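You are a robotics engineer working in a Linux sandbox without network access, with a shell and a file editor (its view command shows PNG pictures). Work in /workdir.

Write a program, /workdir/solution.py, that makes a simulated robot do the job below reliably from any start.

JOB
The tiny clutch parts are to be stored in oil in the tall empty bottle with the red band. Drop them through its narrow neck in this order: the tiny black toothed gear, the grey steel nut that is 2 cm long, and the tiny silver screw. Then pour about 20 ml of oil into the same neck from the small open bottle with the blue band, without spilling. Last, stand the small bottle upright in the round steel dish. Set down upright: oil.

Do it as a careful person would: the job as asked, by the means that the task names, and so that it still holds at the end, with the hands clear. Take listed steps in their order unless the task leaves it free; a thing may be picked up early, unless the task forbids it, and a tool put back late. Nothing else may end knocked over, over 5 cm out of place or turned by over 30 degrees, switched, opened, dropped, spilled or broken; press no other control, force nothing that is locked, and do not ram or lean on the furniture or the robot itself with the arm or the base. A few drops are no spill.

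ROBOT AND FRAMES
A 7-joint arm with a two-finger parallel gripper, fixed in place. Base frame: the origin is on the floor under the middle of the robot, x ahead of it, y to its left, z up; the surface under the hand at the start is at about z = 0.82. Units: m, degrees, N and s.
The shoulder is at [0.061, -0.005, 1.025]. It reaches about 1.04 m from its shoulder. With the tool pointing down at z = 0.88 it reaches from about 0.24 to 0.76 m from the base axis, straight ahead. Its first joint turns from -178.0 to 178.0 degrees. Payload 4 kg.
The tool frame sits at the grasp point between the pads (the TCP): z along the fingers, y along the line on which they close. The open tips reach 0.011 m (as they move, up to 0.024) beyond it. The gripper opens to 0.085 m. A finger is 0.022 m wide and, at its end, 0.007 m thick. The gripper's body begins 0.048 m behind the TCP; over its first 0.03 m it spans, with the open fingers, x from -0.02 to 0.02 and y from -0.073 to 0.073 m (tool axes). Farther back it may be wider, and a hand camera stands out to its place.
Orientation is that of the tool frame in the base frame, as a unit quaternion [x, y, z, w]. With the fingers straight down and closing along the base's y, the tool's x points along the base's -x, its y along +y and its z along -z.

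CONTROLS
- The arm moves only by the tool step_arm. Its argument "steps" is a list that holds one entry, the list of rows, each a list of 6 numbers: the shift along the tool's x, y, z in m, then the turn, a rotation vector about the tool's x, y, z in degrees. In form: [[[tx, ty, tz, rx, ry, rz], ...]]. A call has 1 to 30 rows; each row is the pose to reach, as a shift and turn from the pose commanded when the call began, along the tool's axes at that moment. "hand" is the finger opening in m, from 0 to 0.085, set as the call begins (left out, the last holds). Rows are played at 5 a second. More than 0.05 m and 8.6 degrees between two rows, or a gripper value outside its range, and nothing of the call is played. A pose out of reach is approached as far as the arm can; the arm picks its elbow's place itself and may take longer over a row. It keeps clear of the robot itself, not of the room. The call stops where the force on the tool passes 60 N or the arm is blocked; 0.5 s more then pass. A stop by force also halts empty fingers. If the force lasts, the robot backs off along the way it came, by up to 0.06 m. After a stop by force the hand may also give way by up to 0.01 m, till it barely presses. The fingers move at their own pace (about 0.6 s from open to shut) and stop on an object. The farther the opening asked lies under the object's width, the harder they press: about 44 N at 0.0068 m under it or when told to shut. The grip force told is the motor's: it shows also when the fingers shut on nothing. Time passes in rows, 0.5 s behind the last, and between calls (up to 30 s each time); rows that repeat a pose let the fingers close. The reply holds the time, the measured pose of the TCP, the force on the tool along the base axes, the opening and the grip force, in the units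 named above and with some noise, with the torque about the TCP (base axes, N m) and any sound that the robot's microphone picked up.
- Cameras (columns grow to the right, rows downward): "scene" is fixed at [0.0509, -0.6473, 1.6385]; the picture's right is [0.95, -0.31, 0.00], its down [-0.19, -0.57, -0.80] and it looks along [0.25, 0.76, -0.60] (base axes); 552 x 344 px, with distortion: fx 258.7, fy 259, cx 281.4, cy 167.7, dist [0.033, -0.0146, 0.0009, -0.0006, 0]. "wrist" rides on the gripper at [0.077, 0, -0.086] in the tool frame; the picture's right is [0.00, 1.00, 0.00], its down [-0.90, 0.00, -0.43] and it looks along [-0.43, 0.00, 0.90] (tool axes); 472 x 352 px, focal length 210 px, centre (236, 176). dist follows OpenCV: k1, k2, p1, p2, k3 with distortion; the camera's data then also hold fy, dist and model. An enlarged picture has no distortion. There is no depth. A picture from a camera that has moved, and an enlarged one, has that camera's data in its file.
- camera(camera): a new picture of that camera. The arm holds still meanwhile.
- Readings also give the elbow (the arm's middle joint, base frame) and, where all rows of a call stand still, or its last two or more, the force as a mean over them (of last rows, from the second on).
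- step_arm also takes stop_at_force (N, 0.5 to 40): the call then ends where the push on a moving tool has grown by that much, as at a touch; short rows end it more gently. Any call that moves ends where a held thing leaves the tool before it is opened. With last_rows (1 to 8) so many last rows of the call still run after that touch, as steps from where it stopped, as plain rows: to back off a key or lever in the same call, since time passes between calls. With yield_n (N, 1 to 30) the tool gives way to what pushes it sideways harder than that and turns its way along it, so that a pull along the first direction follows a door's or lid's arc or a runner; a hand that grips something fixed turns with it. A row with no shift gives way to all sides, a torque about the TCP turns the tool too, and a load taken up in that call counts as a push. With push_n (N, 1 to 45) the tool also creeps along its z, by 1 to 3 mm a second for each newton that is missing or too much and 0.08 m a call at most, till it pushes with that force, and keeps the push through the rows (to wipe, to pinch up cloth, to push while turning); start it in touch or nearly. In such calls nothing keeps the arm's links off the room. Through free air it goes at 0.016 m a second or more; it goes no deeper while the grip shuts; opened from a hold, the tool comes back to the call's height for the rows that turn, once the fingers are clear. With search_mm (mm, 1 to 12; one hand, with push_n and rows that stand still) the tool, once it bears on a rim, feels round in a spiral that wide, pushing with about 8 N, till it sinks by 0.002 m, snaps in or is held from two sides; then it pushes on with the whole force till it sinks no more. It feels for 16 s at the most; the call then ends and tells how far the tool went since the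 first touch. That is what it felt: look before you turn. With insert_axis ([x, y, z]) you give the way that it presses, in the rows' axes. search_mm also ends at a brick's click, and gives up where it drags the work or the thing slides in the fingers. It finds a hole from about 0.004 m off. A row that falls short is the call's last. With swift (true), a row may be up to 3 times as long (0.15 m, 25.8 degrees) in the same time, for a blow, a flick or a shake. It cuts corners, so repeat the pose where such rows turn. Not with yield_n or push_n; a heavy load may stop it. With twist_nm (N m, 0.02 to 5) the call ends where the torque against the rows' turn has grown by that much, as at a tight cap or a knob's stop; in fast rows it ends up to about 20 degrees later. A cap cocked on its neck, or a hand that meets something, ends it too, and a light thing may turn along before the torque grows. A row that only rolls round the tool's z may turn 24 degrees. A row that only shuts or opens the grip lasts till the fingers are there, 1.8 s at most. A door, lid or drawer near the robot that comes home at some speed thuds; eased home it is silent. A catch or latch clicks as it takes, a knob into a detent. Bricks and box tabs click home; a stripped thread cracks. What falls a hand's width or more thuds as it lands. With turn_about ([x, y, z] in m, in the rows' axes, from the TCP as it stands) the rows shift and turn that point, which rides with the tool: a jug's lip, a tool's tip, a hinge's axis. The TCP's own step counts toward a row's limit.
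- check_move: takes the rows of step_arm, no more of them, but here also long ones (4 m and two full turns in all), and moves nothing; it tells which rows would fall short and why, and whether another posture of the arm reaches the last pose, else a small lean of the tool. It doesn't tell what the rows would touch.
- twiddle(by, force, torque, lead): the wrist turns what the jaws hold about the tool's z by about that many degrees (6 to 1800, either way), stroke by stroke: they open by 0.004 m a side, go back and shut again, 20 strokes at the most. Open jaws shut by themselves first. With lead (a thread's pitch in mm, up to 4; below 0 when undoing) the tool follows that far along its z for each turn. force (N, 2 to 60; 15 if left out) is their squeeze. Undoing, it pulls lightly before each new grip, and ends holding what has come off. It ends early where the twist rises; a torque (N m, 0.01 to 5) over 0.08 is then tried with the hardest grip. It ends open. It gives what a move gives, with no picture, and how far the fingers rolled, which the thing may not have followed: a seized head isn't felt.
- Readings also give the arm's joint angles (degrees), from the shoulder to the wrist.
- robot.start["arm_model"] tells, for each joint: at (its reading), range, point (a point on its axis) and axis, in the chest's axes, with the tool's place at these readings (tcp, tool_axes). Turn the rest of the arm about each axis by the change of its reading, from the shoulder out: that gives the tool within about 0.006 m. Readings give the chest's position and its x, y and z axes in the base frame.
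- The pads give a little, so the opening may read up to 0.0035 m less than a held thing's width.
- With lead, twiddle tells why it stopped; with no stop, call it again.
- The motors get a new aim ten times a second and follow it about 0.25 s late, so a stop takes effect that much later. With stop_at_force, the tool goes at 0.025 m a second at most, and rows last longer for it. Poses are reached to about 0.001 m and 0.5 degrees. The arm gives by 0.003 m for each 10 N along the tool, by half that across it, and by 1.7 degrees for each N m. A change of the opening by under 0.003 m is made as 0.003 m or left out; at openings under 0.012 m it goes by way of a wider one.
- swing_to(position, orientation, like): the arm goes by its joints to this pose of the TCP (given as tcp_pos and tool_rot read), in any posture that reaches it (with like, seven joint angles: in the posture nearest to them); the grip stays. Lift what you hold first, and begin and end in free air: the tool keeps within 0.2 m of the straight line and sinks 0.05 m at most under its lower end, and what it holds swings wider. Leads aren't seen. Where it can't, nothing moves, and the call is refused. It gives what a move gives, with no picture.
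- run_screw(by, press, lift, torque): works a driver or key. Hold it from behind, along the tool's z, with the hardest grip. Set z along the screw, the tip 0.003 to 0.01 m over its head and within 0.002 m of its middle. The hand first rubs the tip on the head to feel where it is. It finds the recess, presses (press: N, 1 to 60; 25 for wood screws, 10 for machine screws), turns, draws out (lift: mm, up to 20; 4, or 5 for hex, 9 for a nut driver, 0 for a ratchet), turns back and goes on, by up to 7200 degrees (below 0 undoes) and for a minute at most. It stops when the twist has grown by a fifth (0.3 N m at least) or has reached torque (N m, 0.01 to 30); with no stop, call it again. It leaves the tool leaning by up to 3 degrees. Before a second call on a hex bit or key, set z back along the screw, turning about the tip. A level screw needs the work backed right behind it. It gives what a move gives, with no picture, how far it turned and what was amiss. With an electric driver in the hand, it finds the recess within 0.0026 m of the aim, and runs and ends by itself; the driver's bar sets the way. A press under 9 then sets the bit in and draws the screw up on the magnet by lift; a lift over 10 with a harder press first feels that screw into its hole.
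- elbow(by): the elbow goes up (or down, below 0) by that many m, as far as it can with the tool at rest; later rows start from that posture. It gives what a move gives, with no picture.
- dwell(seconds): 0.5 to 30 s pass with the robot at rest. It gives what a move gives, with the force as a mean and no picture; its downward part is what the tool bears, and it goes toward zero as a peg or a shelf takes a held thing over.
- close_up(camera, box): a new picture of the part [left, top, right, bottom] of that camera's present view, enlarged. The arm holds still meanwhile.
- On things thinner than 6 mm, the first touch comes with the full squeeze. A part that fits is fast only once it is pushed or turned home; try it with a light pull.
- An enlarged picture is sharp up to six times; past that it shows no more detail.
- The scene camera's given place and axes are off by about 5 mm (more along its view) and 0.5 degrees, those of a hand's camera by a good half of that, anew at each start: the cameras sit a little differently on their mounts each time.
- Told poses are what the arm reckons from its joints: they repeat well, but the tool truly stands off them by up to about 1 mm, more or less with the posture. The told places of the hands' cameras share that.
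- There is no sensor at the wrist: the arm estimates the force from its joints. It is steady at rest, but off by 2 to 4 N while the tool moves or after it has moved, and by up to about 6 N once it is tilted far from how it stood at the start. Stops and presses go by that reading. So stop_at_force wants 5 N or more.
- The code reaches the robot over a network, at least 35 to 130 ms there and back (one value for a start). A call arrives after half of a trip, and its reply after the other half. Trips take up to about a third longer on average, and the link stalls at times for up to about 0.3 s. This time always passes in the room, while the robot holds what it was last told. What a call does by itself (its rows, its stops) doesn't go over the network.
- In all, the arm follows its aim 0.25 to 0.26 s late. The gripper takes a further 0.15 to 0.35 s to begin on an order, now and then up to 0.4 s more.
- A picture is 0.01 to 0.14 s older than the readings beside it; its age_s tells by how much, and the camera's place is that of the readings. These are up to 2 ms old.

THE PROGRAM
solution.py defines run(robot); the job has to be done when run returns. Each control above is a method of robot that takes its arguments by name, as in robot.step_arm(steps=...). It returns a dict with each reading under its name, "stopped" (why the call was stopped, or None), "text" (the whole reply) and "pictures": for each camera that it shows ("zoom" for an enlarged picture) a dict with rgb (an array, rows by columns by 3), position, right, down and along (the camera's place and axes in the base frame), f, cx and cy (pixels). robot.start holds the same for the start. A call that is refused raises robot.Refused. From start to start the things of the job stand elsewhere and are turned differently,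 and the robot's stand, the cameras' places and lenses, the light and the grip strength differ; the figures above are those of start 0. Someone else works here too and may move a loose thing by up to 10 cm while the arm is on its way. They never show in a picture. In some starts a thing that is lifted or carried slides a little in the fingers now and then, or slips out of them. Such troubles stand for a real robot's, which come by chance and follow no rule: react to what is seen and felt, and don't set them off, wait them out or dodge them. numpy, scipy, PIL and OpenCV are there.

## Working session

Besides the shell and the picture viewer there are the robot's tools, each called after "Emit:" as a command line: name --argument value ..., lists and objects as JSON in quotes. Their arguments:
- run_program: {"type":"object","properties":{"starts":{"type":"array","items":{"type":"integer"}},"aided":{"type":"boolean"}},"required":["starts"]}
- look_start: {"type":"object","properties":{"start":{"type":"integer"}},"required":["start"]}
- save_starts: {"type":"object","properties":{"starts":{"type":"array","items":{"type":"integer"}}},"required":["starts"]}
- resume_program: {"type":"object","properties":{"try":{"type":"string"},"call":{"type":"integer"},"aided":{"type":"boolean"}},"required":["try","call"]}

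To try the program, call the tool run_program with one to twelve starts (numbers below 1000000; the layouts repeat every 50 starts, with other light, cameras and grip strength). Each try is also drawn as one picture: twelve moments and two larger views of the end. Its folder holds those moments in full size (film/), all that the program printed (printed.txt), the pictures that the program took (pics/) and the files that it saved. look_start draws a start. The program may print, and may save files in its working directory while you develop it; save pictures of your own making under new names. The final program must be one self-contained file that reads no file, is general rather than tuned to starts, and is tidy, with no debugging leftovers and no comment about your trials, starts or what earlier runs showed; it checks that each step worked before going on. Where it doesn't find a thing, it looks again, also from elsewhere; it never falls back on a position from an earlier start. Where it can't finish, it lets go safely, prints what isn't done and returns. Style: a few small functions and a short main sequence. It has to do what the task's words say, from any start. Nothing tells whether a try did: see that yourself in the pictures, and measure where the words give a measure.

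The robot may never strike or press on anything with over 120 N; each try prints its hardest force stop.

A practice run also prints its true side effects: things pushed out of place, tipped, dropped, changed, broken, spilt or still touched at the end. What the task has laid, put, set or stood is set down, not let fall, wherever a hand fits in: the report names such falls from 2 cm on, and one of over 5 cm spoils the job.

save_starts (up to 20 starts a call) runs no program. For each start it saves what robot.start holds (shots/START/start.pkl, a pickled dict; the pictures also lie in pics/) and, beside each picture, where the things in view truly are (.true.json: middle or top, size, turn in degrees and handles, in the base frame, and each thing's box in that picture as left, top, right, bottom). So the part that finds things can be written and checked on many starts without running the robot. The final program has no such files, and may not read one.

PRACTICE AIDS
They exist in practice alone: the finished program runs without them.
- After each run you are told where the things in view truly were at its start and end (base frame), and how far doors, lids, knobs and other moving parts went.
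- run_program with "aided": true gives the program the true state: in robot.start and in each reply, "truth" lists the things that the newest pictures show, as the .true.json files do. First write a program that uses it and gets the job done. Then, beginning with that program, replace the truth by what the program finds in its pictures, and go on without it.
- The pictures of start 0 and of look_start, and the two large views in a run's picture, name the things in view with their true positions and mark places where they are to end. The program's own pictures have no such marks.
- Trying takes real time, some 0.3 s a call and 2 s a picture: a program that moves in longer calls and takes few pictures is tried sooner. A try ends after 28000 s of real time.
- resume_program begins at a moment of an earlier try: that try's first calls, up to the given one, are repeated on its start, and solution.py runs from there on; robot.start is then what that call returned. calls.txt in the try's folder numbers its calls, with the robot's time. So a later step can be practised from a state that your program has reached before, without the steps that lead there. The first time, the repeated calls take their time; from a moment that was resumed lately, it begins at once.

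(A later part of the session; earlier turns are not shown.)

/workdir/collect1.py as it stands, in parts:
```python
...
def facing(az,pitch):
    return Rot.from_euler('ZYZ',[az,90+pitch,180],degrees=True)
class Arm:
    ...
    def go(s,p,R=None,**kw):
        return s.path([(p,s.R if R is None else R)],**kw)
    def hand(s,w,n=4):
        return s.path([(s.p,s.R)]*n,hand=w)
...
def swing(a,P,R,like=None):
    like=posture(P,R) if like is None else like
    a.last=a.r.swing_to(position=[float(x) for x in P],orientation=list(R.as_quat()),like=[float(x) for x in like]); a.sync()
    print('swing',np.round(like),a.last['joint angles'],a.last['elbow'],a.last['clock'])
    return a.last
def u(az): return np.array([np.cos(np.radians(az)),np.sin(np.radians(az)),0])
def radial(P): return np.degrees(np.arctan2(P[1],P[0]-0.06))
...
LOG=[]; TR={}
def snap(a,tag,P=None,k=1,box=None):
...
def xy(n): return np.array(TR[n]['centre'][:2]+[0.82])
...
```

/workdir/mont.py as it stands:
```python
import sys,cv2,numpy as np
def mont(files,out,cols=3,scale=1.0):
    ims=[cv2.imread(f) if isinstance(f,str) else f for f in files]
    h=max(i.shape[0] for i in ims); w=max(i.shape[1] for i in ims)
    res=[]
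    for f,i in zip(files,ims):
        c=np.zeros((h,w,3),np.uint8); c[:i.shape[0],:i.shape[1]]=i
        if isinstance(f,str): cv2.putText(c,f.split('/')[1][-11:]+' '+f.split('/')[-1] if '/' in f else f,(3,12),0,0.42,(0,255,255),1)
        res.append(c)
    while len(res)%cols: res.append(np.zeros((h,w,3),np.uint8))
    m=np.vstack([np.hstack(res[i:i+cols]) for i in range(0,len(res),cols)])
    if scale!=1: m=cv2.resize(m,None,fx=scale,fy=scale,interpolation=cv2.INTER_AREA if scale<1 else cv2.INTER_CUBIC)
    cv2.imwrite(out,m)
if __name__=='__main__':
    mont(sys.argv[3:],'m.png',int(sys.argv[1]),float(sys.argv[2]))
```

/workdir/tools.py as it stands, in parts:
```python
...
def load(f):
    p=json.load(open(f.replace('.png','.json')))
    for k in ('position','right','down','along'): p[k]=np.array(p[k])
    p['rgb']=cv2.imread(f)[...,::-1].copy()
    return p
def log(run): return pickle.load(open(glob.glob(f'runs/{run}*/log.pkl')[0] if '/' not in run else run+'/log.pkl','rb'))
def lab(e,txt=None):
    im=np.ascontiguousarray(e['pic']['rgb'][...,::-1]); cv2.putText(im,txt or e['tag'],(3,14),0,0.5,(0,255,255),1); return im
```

```bash
cd /workdir && ls && cat lib1.py && cat tools.py
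```

```text
collect1.py
lib0.py
lib1.py
lsthings.py
m.png
m2.png
m_scene0.png
m_scene1.png
m_wrist0.png
m_wrist1.png
mont.py
pics
runs
shots
solution.py
start0
tools.py
vol.py
import numpy as np, cv2, pickle, json
from scipy.spatial.transform import Rotation as Rot
def facing(az,pitch):
    return Rot.from_euler('ZYZ',[az,90+pitch,180],degrees=True)
class Arm:
    def __init__(s, robot):
        s.r=robot; s.last=robot.start; s.sync()
    def sync(s):
        s.p=np.array(s.last['tcp_pos']); s.R=Rot.from_quat(s.last['tool_rot'])
    def rows(s,poses):
        return [list(s.R.inv().apply(np.array(p)-s.p))+list((s.R.inv()*R).as_rotvec(degrees=True)) for p,R in poses]
    def path(s,ways,step=0.04,turn=8,**kw):
        poses=[]; p0,R0=s.p,s.R
        for p,R in ways:
            p=np.array(p,float); rv=(R0.inv()*R).as_rotvec()
            n=max(1,int(np.ceil(max(np.linalg.norm(p-p0)/step,np.degrees(np.linalg.norm(rv))/turn))))
            poses+=[(p0+(p-p0)*k/n,R0*Rot.from_rotvec(rv*k/n)) for k in range(1,n+1)]
            p0,R0=p,R
        for i in range(0,len(poses),20):
            c=poses[i:i+20]
            s.last=s.r.step_arm(steps=[s.rows(c)],**kw)
            s.p,s.R=c[-1]
            if s.last['stopped']:
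                print('stopped',s.last['stopped']); s.sync(); break
        return s.last
    def go(s,p,R=None,**kw):
        return s.path([(p,s.R if R is None else R)],**kw)
    def hand(s,w,n=4):
        return s.path([(s.p,s.R)]*n,hand=w)
def project(pic,P):
    d=np.asarray(P,float)-pic['position']
    z=d@pic['along']
    return np.stack([pic['cx']+pic['f']*(d@pic['right'])/z, pic['cy']+pic.get('fy',pic['f'])*(d@pic['down'])/z],-1)
def zoom_at(robot,pic,P,k,cam='wrist'):
    u,v=project(pic,P); H,W=pic['rgb'].shape[:2]
    w,h=W/k,H/k
    l=int(np.clip(u-w/2,0,W-w)); t=int(np.clip(v-h/2,0,H-h))
    return robot.close_up(camera=cam,box=[l,t,int(l+w),int(t+h)])
def find(r,name):
    for t in r['truth']:
        if t['name']==name: return t
def wrist(robot): return robot.camera(camera='wrist')['pictures']['wrist']
def frame(robot): return robot.camera(camera='scene')['pictures']['scene']
SH=np.array([0.06,0,1.025]); L1,L2,L3=0.4208,0.3143,0.3095
def posture(P,R):
    v=np.array(P)-R.apply([0,0,L3])-SH
    c=(v@v-L1**2-L2**2)/(2*L1*L2)
    j4=np.arccos(np.clip(c,-1,1)); j1=np.arctan2(v[1],v[0])
    j2=np.arctan2(np.hypot(v[0],v[1]),v[2])-np.arctan2(L2*np.sin(j4),L1+L2*np.cos(j4))
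    a,b,c=(Rot.from_euler('ZY',[j1,j2+j4]).inv()*R*Rot.from_euler('z',np.pi)).as_euler('ZYZ')
    return np.degrees([j1,j2,0,j4,-a,b,-c])
def swing(a,P,R,like=None):
    like=posture(P,R) if like is None else like
    a.last=a.r.swing_to(position=[float(x) for x in P],orientation=list(R.as_quat()),like=[float(x) for x in like]); a.sync()
    print('swing',np.round(like),a.last['joint angles'],a.last['elbow'],a.last['clock'])
    return a.last
import json,cv2,numpy as np,glob,pickle
from mont import mont
def load(f):
    p=json.load(open(f.replace('.png','.json')))
    for k in ('position','right','down','along'): p[k]=np.array(p[k])
    p['rgb']=cv2.imread(f)[...,::-1].copy()
    return p
def log(run): return pickle.load(open(glob.glob(f'runs/{run}*/log.pkl')[0] if '/' not in run else run+'/log.pkl','rb'))
def lab(e,txt=None):
    im=np.ascontiguousarray(e['pic']['rgb'][...,::-1]); cv2.putText(im,txt or e['tag'],(3,14),0,0.5,(0,255,255),1); return im
```

```bash
cd /workdir && cat collect1.py && cat mont.py && cat vol.py && ls runs && ls runs/012_start0 shots/0 shots/0/pics
```

```text
import numpy as np, cv2, pickle, json
from scipy.spatial.transform import Rotation as Rot
def facing(az,pitch):
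    return Rot.from_euler('ZYZ',[az,90+pitch,180],degrees=True)
class Arm:
    def __init__(s, robot):
        s.r=robot; s.last=robot.start; s.sync()
    def sync(s):
        s.p=np.array(s.last['tcp_pos']); s.R=Rot.from_quat(s.last['tool_rot'])
    def rows(s,poses):
        return [list(s.R.inv().apply(np.array(p)-s.p))+list((s.R.inv()*R).as_rotvec(degrees=True)) for p,R in poses]
    def path(s,ways,step=0.04,turn=8,**kw):
        poses=[]; p0,R0=s.p,s.R
        for p,R in ways:
            p=np.array(p,float); rv=(R0.inv()*R).as_rotvec()
            n=max(1,int(np.ceil(max(np.linalg.norm(p-p0)/step,np.degrees(np.linalg.norm(rv))/turn))))
            poses+=[(p0+(p-p0)*k/n,R0*Rot.from_rotvec(rv*k/n)) for k in range(1,n+1)]
            p0,R0=p,R
        poses.append(poses[-1])
        for i in range(0,len(poses),20):
            c=poses[i:i+20]
            s.last=s.r.step_arm(steps=[s.rows(c)],**kw)
            s.p,s.R=c[-1]
            if s.last['stopped'] or np.linalg.norm(s.p-s.last['tcp_pos'])>0.004:
                print('stopped',(s.last['stopped'] or 'SHORT')[:60],s.last['tcp_pos'],s.last['clock']); s.sync(); break
        return s.last
    def go(s,p,R=None,**kw):
        return s.path([(p,s.R if R is None else R)],**kw)
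    def hand(s,w,n=4):
        return s.path([(s.p,s.R)]*n,hand=w)
def project(pic,P):
    d=np.asarray(P,float)-pic['position']
    z=d@pic['along']
    return np.stack([pic['cx']+pic['f']*(d@pic['right'])/z, pic['cy']+pic.get('fy',pic['f'])*(d@pic['down'])/z],-1)
def zoom_at(robot,pic,P,k,cam='wrist'):
    u,v=project(pic,P); H,W=pic['rgb'].shape[:2]
    w,h=W/k,H/k
    l=int(np.clip(u-w/2,0,W-w)); t=int(np.clip(v-h/2,0,H-h))
    return robot.close_up(camera=cam,box=[l,t,int(l+w),int(t+h)])
def find(r,name):
    for t in r['truth']:
        if t['name']==name: return t
def wrist(robot): return robot.camera(camera='wrist')['pictures']['wrist']
def frame(robot): return robot.camera(camera='scene')['pictures']['scene']
SH=np.array([0.06,0,1.025]); L1,L2,L3=0.4208,0.3143,0.3095
def posture(P,R):
    v=np.array(P)-R.apply([0,0,L3])-SH
    c=(v@v-L1**2-L2**2)/(2*L1*L2)
    j4=np.arccos(np.clip(c,-1,1)); j1=np.arctan2(v[1],v[0])
    j2=np.arctan2(np.hypot(v[0],v[1]),v[2])-np.arctan2(L2*np.sin(j4),L1+L2*np.cos(j4))
    a,b,c=(Rot.from_euler('ZY',[j1,j2+j4]).inv()*R*Rot.from_euler('z',np.pi)).as_euler('ZYZ')
    return np.degrees([j1,j2,0,j4,-a,b,-c])
def swing(a,P,R,like=None):
    like=posture(P,R) if like is None else like
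    a.last=a.r.swing_to(position=[float(x) for x in P],orientation=list(R.as_quat()),like=[float(x) for x in like]); a.sync()
    print('swing',np.round(like),a.last['joint angles'],a.last['elbow'],a.last['clock'])
    return a.last
def u(az): return np.array([np.cos(np.radians(az)),np.sin(np.radians(az)),0])
def radial(P): return np.degrees(np.arctan2(P[1],P[0]-0.06))
CAM=np.array([0.0765,0,-0.0866])
LOG=[]; TR={}
def snap(a,tag,P=None,k=1,box=None):
    if box is None:
        d=(a.R.inv().apply(np.array(P)-a.p)-CAM)
        z=d@[-0.43,0,0.903]; uu=236+209.5*d[1]/z; v=176+209.5*(d@[-0.903,0,-0.43])/z
        w,h=472/k,352/k
        l=int(np.clip(uu-w/2,0,472-w)); t=int(np.clip(v-h/2,0,352-h)); box=[l,t,int(l+w),int(t+h)]
    r=a.r.close_up(camera='wrist',box=box)
    for t in r['truth']:
        o=TR.get(t['name'])
        if o and o['centre'] and t['centre'][2]<0.91 and o['centre'][2]<0.91 and np.hypot(*(np.array(o['centre'])-t['centre'])[:2])>0.004: print('MOVED',tag,t['name'],o['centre'],t['centre'],o.get('yaw'),t.get('yaw'),a.last['clock'])
        TR[t['name']]=t
    LOG.append(dict(tag=tag,pic=r['pictures']['zoom'],truth=r['truth'],p=np.array(a.last['tcp_pos']),q=a.last['tool_rot'],clock=a.last['clock'],width=a.last['width']))
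    return r
def xy(n): return np.array(TR[n]['centre'][:2]+[0.82])
def run(robot):
    try: main(robot)
    finally: pickle.dump(LOG,open('log.pkl','wb'))
def main(robot):
    a=Arm(robot)
    for t in robot.start['truth']: TR[t['name']]=t
    for i,y in enumerate((0.3,0,-0.3)):
        P=np.array([0.36,y,1.18]); az=radial(P)*0
        if i==0: swing(a,P,facing(0,90))
        for pitch in ((90,60) if i%2==0 else (60,90)):
            a.go(P+[0.08*(pitch<90),0,0],facing(az,pitch),hand=0.085); snap(a,'survey',box=[118,0,354,176])
    F=xy('fuel bottle'); C=F+[0,0,0.152]; az=radial(F)
    for d,off,z in ((0,0,1.15),(80,0,1.06),(80,0.07,1.06),(0,0.07,1.15),(-80,0.07,1.06),(-80,0,1.06)):
        a.go(np.r_[F[:2],z]-off*u(az+d),facing(az+d,90)); snap(a,'calib',C,4)
    for n in ('steel parts dish','shock oil bottle'):
        Q=xy(n); az=radial(Q); a.go(np.r_[Q[:2],1.05]-0.06*u(az),facing(az,90)); snap(a,n,Q+[0,0,0.02 if 'dish' in n else 0.07],2 if 'dish' in n else 5)
    a.go([0.6,0.1,1.05],facing(0,90),hand=0.016); snap(a,'parts',[0.66,0.1,0.82],2)
    if 'pinion gear' not in TR: snap(a,'parts',[0.66,0.1,0.82],3.5)
    for n,az,shift,h in (('pinion gear',10,0.006,0.003),('clutch nut',10,0.005,0.007),('clutch screw',90,0,0.0)):
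        if n not in TR: snap(a,'parts',xy('pinion gear')+[-0.074,0.027,0],4)
        Q=xy(n); r0=radial(Q)
        a.go(np.r_[Q[:2],1.04]-0.0765*u(r0),facing(r0,90),hand=0.016); snap(a,'top '+n,Q,6); snap(a,'near '+n,Q,2.3)
        Q=xy(n); G=Q-shift*u(az)+[0,0,0.024+h]
        a.go(np.r_[Q[:2],1.04]-0.03*u(r0),facing(r0,75)); snap(a,'high '+n,Q,6); a.go(np.r_[G[:2],1.0],facing(az,90))
        a.go(G+[0,0,0.035],step=0.03); snap(a,'low '+n,Q,5)
        Q=xy(n); G=Q-shift*u(az)+[0,0,0.024+h]; a.go(G+[0,0,0.01],step=0.02)
        r=a.go(G-[0,0,0.003*(h==0)],step=0.002,stop_at_force=6)
        if r['stopped']: r=a.go(a.p+[0,0,0.0008])
        r=a.hand(0.0); print('grip',n,r['width'],r['finger_force'],r['tcp_pos'])
        tips=lambda: a.p+a.R.apply([0,0,0.024])
        a.go(a.p+[0,0,0.03],step=0.01); snap(a,'held '+n,tips(),5); print(a.last['width'],a.last['stopped'])
        a.path([(np.r_[a.p[:2],0.98],a.R),(np.r_[a.p[:2]*0.9,1.065],a.R)],step=0.03); print(a.last['width'])
        F=xy('fuel bottle'); az=radial(F)
        a.go(F+[0,0,0.245]-shift*u(az),facing(az,90),step=0.03); snap(a,'over '+n,F+[0,0,0.165],3); print(a.last['width'],xy('fuel bottle')-F)
        print(TR[n]['centre'],TR[n]['tilt'], a.last['tcp_pos'])
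        if a.last['width']<0.001:
            print('LOST',n); a.hand(0.085); P=a.p.copy(); TR[n]['centre']=None
            for dx in (0,-0.1,0.1):
              for dy in (0,-0.13,0.13):
                a.go([np.clip(P[0]+dx-0.04,0.3,0.6),P[1]+dy,1.05],facing(0,90)); snap(a,'lost',box=[118,0,354,176])
            print('found at',TR[n]); continue
        F=xy('fuel bottle')
        a.go(F+[0,0,0.168+0.024+0.004]-shift*u(az),step=0.01); snap(a,'drop '+n,tips(),4)
        r=a.hand(0.016); print('drop',r.get('heard'))
        a.go(F+[0,0,0.205]-0.0765*u(az),step=0.02); snap(a,'into '+n,F,4); print('in',np.round(xy(n)-F,3))
    a.go(a.p+[0,0,0.05])
import sys,cv2,numpy as np
def mont(files,out,cols=3,scale=1.0):
    ims=[cv2.imread(f) if isinstance(f,str) else f for f in files]
    h=max(i.shape[0] for i in ims); w=max(i.shape[1] for i in ims)
    res=[]
    for f,i in zip(files,ims):
        c=np.zeros((h,w,3),np.uint8); c[:i.shape[0],:i.shape[1]]=i
        if isinstance(f,str): cv2.putText(c,f.split('/')[1][-11:]+' '+f.split('/')[-1] if '/' in f else f,(3,12),0,0.42,(0,255,255),1)
        res.append(c)
    while len(res)%cols: res.append(np.zeros((h,w,3),np.uint8))
    m=np.vstack([np.hstack(res[i:i+cols]) for i in range(0,len(res),cols)])
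    if scale!=1: m=cv2.resize(m,None,fx=scale,fy=scale,interpolation=cv2.INTER_AREA if scale<1 else cv2.INTER_CUBIC)
    cv2.imwrite(out,m)
if __name__=='__main__':
    mont(sys.argv[3:],'m.png',int(sys.argv[1]),float(sys.argv[2]))
import numpy as np
PZ=np.array([1.2,50,54,58,62,66,70,72,88]); PR=np.array([17.8,17.8,17.2,15.3,12.7,10,7.4,6.8,6.8])
def kept(th,lipz=88,lipr=6.8,head=0):
    z=np.linspace(PZ[0],88,870); r=np.interp(z,PZ,PR); t=np.radians(th)
    lvl=lipz*np.cos(t)-lipr*np.sin(t)+head
    x=np.clip((z*np.cos(t)-lvl)/max(np.sin(t),1e-9)/r,-1,1)
    return np.trapezoid(r*r*(np.arccos(x)-x*np.sqrt(1-x*x)),z)/1000
if __name__=='__main__':
    for th in range(40,100,4): print(th,round(kept(th),1))
003_start0
004_start1
004_start2
004_start3
004_start4
005_start0
006_start0
007_start0
008_start9
009_start21
010_start21
011_start0
011_start4
012_start0
012_start1
012_start13
012_start19
012_start3
012_start5
012_start6
012_start7
012_start8
012_start9
runs/012_start0:
calls.txt
film
film.png
log.pkl
pics
printed.txt
solution.py

shots/0:
pics
start.pkl

shots/0/pics:
000_scene.json
000_scene.png
000_scene.true.json
000_wrist.json
000_wrist.png
000_wrist.true.json
```

View /workdir/start0/pics/000_scene.png

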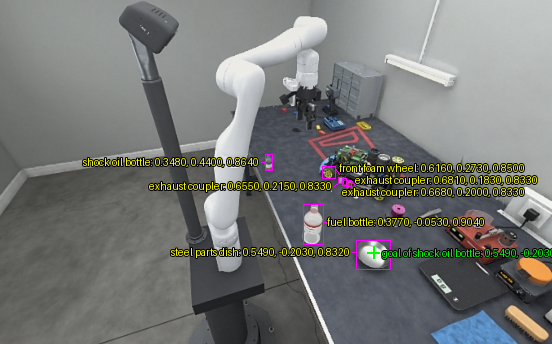

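```bash
cd /workdir && python3 -c "
from tools import *
L=log('012_start0')
print([e['tag'] for e in L])
mont([lab(e) for e in L[:15]],'m.png',3,0.9)
import json
for t in json.load(open('shots/0/pics/000_scene.true.json')) if isinstance(json.load(open('shots/0/pics/000_scene.true.json')),list) else json.load(open('shots/0/pics/000_scene.true.json'))['things']: print(t['name'],t.get('centre'),t.get('size'))
"
```

```text
['survey', 'survey', 'survey', 'survey', 'survey', 'survey', 'calib', 'calib', 'calib', 'calib', 'calib', 'calib', 'steel parts dish', 'shock oil bottle', 'parts', 'top pinion gear', 'near pinion gear', 'high pinion gear', 'low pinion gear', 'held pinion gear', 'over pinion gear', 'drop pinion gear', 'into pinion gear', 'top clutch nut', 'near clutch nut', 'high clutch nut', 'low clutch nut', 'held clutch nut', 'over clutch nut', 'drop clutch nut', 'into clutch nut', 'top clutch screw', 'near clutch screw', 'high clutch screw', 'low clutch screw', 'held clutch screw', 'over clutch screw', 'drop clutch screw', 'into clutch screw']
fuel bottle [0.377, -0.053, 0.904] [0.068, 0.068, 0.168]
shock oil bottle [0.348, 0.44, 0.864] [0.038, 0.038, 0.088]
steel parts dish [0.549, -0.203, 0.832] [0.116, 0.113, 0.025]
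front foam wheel [0.616, 0.273, 0.85] [0.061, 0.061, 0.026]
exhaust coupler [0.655, 0.215, 0.833] [0.018, 0.018, 0.027]
front left suspension arm [0.652, 0.289, 0.841] None
front belt pulley [0.671, 0.237, 0.842] None
exhaust coupler [0.668, 0.2, 0.833] [0.018, 0.018, 0.027]
exhaust coupler [0.681, 0.183, 0.833] [0.018, 0.018, 0.027]
```

View /workdir/m.png

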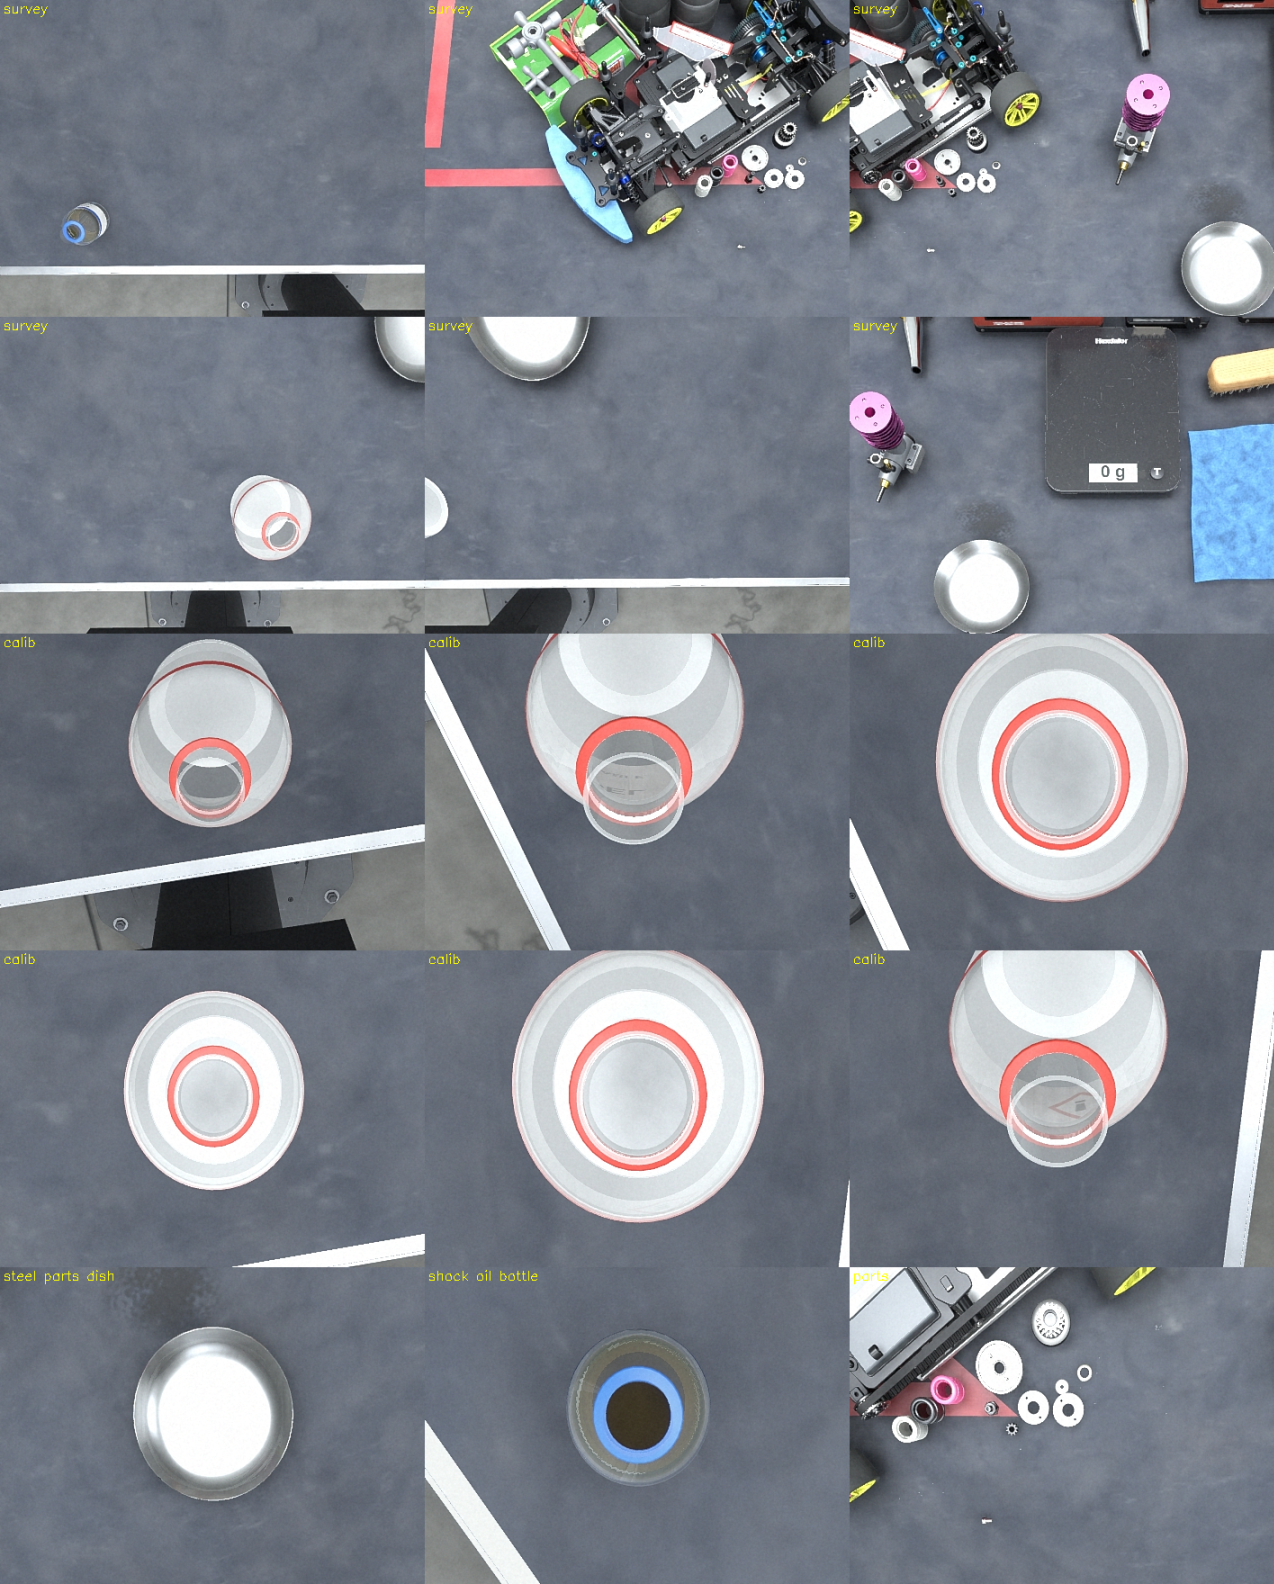

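```bash
cd /workdir && python3 -c "
from tools import *
import json,glob
zs=set()
for s in range(30):
    for c in ('scene','wrist'):
        d=json.load(open(f'shots/{s}/pics/000_{c}.true.json'))
        d=d if isinstance(d,list) else d['things']
        for t in d:
            if t['name'] in('fuel bottle','shock oil bottle','steel parts dish'): zs.add((t['name'],t['centre'][2],tuple(t['size'])))
print(zs)
ims=[]
for s in (0,3,7,13):
    L=log(f'012_start{s}')
    for tag in ('near pinion gear','top pinion gear','high pinion gear'):
        ims+=[lab(e,f'{s} '+e['tag']) for e in L if e['tag']==tag]
mont(ims,'m.png',3,1)
"
```

```text
{('shock oil bottle', 0.864, (0.038, 0.038, 0.088)), ('fuel bottle', 0.904, (0.068, 0.068, 0.168)), ('steel parts dish', 0.832, (0.116, 0.113, 0.025))}
```

View /workdir/m.png

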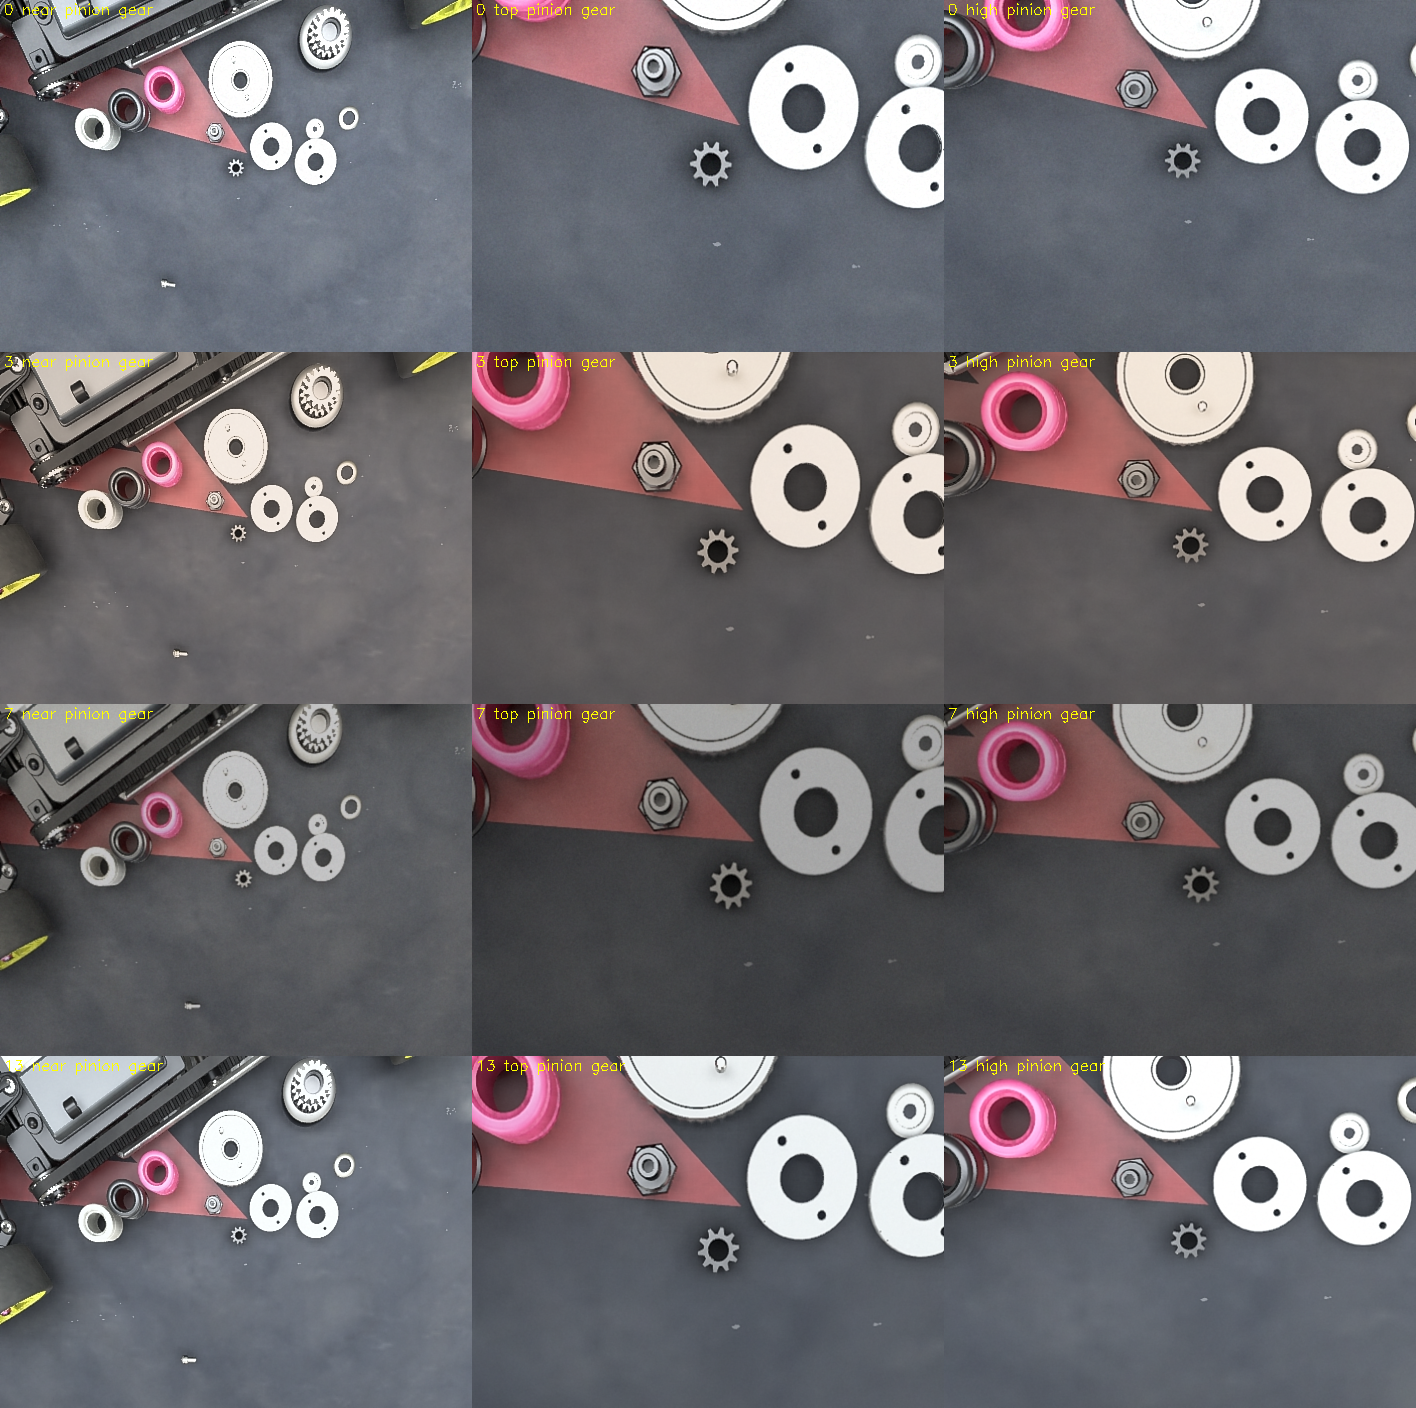

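```bash
cd /workdir && python3 -c "
from tools import *
for s in (0,3,7):
    L=log(f'012_start{s}')
    for e in L:
        if 'screw' in e['tag']:
            print(s,e['tag'],e['width'],[t for t in e['truth'] if t['name']=='clutch screw'])
" | cut -c1-330; cat runs/012_start0/calls.txt | head -20 | cut -c1-200
```

```text
0 top clutch screw 0.0156 [{'name': 'clutch screw', 'centre': [0.58, 0.166, 0.822], 'size': [0.008, 0.006, 0.005], 'yaw': -90.0, 'tilt': 12, 'foot_top_z': [0.819, 0.825]}]
0 near clutch screw 0.0156 [{'name': 'clutch screw', 'centre': [0.58, 0.166, 0.822], 'size': [0.008, 0.006, 0.005], 'yaw': -90.0, 'tilt': 12, 'foot_top_z': [0.819, 0.825]}]
0 high clutch screw 0.0156 [{'name': 'clutch screw', 'centre': [0.58, 0.166, 0.822], 'size': [0.008, 0.006, 0.005], 'yaw': -90.0, 'tilt': 12, 'foot_top_z': [0.819, 0.825]}]
0 low clutch screw 0.0156 [{'name': 'clutch screw', 'centre': [0.58, 0.166, 0.822], 'size': [0.008, 0.006, 0.005], 'yaw': -90.0, 'tilt': 12, 'foot_top_z': [0.819, 0.825]}]
0 held clutch screw 0.0054 [{'name': 'clutch screw', 'centre': [0.58, 0.165, 0.85], 'size': [0.008, 0.006, 0.005], 'yaw': -90.0, 'tilt': 12, 'foot_top_z': [0.846, 0.853]}]
0 over clutch screw 0.0054 [{'name': 'clutch screw', 'centre': [0.376, -0.053, 1.043], 'size': [0.008, 0.006, 0.005], 'yaw': 170.0, 'tilt': 12, 'foot_top_z': [1.04, 1.046]}]
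0 drop clutch screw 0.0054 [{'name': 'clutch screw', 'centre': [0.376, -0.053, 0.994], 'size': [0.008, 0.006, 0.005], 'yaw': 170.0, 'tilt': 12, 'foot_top_z': [0.991, 0.997]}]
0 into clutch screw 0.016 [{'name': 'clutch screw', 'centre': [0.394, -0.062, 0.826], 'size': [0.008, 0.006, 0.005], 'yaw': -47.0, 'tilt': 61, 'foot_top_z': [0.822, 0.831]}]
3 top clutch screw 0.0159 [{'name': 'clutch screw', 'centre': [0.63, 0.116, 0.822], 'size': [0.008, 0.006, 0.005], 'yaw': -90.0, 'tilt': 12, 'foot_top_z': [0.819, 0.825]}]
3 near clutch screw 0.0159 [{'name': 'clutch screw', 'centre': [0.63, 0.116, 0.822], 'size': [0.008, 0.006, 0.005], 'yaw': -90.0, 'tilt': 12, 'foot_top_z': [0.819, 0.825]}]
3 high clutch screw 0.0159 [{'name': 'clutch screw', 'centre': [0.63, 0.116, 0.822], 'size': [0.008, 0.006, 0.005], 'yaw': -90.0, 'tilt': 12, 'foot_top_z': [0.819, 0.825]}]
3 low clutch screw 0.0159 [{'name': 'clutch screw', 'centre': [0.63, 0.116, 0.822], 'size': [0.008, 0.006, 0.005], 'yaw': -90.0, 'tilt': 12, 'foot_top_z': [0.819, 0.825]}]
3 held clutch screw 0.0048 [{'name': 'clutch screw', 'centre': [0.63, 0.115, 0.852], 'size': [0.008, 0.006, 0.005], 'yaw': -92.0, 'tilt': 92, 'foot_top_z': [0.848, 0.855]}]
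3 over clutch screw 0.0048 [{'name': 'clutch screw', 'centre': [0.472, 0.176, 1.044], 'size': [0.008, 0.006, 0.005], 'yaw': -157.0, 'tilt': 90, 'foot_top_z': [1.04, 1.048]}]
3 drop clutch screw 0.0048 [{'name': 'clutch screw', 'centre': [0.473, 0.177, 0.995], 'size': [0.008, 0.006, 0.005], 'yaw': -157.0, 'tilt': 90, 'foot_top_z': [0.991, 0.998]}]
3 into clutch screw 0.0159 [{'name': 'clutch screw', 'centre': [0.494, 0.184, 0.828], 'size': [0.008, 0.006, 0.005], 'yaw': -50.0, 'tilt': 90, 'foot_top_z': [0.824, 0.832]}]
7 top clutch screw 0.016 [{'name': 'clutch screw', 'centre': [0.58, 0.066, 0.822], 'size': [0.008, 0.006, 0.005], 'yaw': -90.0, 'tilt': 12, 'foot_top_z': [0.819, 0.825]}]
7 near clutch screw 0.016 [{'name': 'clutch screw', 'centre': [0.58, 0.066, 0.822], 'size': [0.008, 0.006, 0.005], 'yaw': -90.0, 'tilt': 12, 'foot_top_z': [0.819, 0.825]}]
7 high clutch screw 0.016 [{'name': 'clutch screw', 'centre': [0.58, 0.066, 0.822], 'size': [0.008, 0.006, 0.005], 'yaw': -90.0, 'tilt': 12, 'foot_top_z': [0.819, 0.825]}]
7 low clutch screw 0.016 [{'name': 'clutch screw', 'centre': [0.58, 0.066, 0.822], 'size': [0.008, 0.006, 0.005], 'yaw': -90.0, 'tilt': 12, 'foot_top_z': [0.819, 0.825]}]
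7 held clutch screw 0.0049 [{'name': 'clutch screw', 'centre': [0.58, 0.067, 0.852], 'size': [0.008, 0.006, 0.005], 'yaw': -91.0, 'tilt': 32, 'foot_top_z': [0.848, 0.855]}]
7 over clutch screw 0.0049 [{'name': 'clutch screw', 'centre': [0.379, -0.13, 1.041], 'size': [0.008, 0.006, 0.005], 'yaw': 157.0, 'tilt': 32, 'foot_top_z': [1.038, 1.045]}]
7 drop clutch screw 0.0049 [{'name': 'clutch screw', 'centre': [0.379, -0.13, 0.992], 'size': [0.008, 0.006, 0.005], 'yaw': 157.0, 'tilt': 32, 'foot_top_z': [0.988, 0.996]}]
7 into clutch screw 0.016 [{'name': 'clutch screw', 'centre': [0.379, -0.108, 0.826], 'size': [0.008, 0.006, 0.005], 'yaw': -138.0, 'tilt': 61, 'foot_top_z': [0.822, 0.831]}]
1 10.4 s swing_to
2 11.3 s step_arm
3 11.4 s close_up
4 12.9 s step_arm
5 13.0 s close_up
6 15.3 s step_arm
7 15.4 s close_up
8 16.9 s step_arm
9 17.0 s close_up
10 19.3 s step_arm
11 19.4 s close_up
12 20.9 s step_arm
13 21.0 s close_up
14 23.1 s step_arm
15 23.2 s close_up
16 25.9 s step_arm
17 26.0 s close_up
18 27.1 s step_arm
19 27.2 s close_up
20 30.1 s step_arm
```

```bash
cd /workdir && python3 - <<'E'
s=open('collect1.py').read()
s=s[:s.index('def run(robot)')]
s=s.replace("print('stopped'","say('stopped'").replace("print('swing'","say('swing'").replace("print('MOVED'","(lambda *a:0)('MOVED'")
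s+='''
OUT=[]
def say(*a): OUT.append(' '.join(str(x) for x in a))
def run(robot):
    try: main(robot)
    finally:
        pickle.dump(LOG,open('log.pkl','wb')); open('log.txt','w').write('\\n'.join(OUT))
'''
open('dev_base.py','w').write(s)
open('exp_screw.py','w').write('''
def st(n): t=TR[n]; return (t['centre'],t['yaw'],t['tilt'])
def main(robot):
    a=Arm(robot); n='clutch screw'
    for t in robot.start['truth']: TR[t['name']]=t
    swing(a,[0.5,0.1,1.1],facing(0,90)); snap(a,'parts',[0.6,0.12,0.82],2)
    for y in (0.05,0.2,0.12):
        if n not in TR: snap(a,'parts',[0.6,y,0.82],4)
    home=xy(n)
    rng=np.random.default_rng(int(robot.start['pictures']['wrist']['rgb'].sum()))
    for it in range(5):
        Q=xy(n); r0=radial(Q)
        a.go(np.r_[Q[:2],1.04]-0.0765*u(r0),facing(r0,90),hand=0.016); snap(a,'top '+n,Q,6)
        Q=xy(n); az=(TR[n]['yaw']+90+90)%180-90
        G=Q+[0,0,0.024]
        a.go(np.r_[G[:2],1.0],facing(az,90)); a.go(G+[0,0,0.035],step=0.03); snap(a,'low '+n,Q,6)
        a.go(G+[0,0,0.006],step=0.02)
        r=a.go(G-[0,0,0.0006],step=0.002)
        s0=st(n)
        r=a.hand(0.0); say('grip',s0,az,r['width'],r['finger_force'],r['tcp_pos'],r['wrist_force'])
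        tips=lambda: a.p+a.R.apply([0,0,0.024])
        a.go(a.p+[0,0,0.03],step=0.01); snap(a,'held '+n,tips(),6); say('  held',a.last['width'],st(n))
        a.go(np.r_[a.p[:2],1.065],step=0.03); a.go([0.4,0.0,1.065],facing(0,90),step=0.03); snap(a,'over '+n,tips(),6); say('  over',a.last['width'],st(n))
        if a.last['width']<0.001: say('LOST'); return
        P=home+[rng.uniform(-0.02,0.0),rng.uniform(-0.02,0.02),0.024+0.004]
        a.go(np.r_[P[:2],1.065],facing(rng.uniform(-40,40),90),step=0.03); a.go(P,step=0.03); snap(a,'put '+n,tips(),6); say('  put',a.last['width'],st(n))
        a.hand(0.016); a.go(a.p+[0,0,0.1])
''')
E
cat dev_base.py exp_screw.py > solution.py
```

```text
(no output)
```

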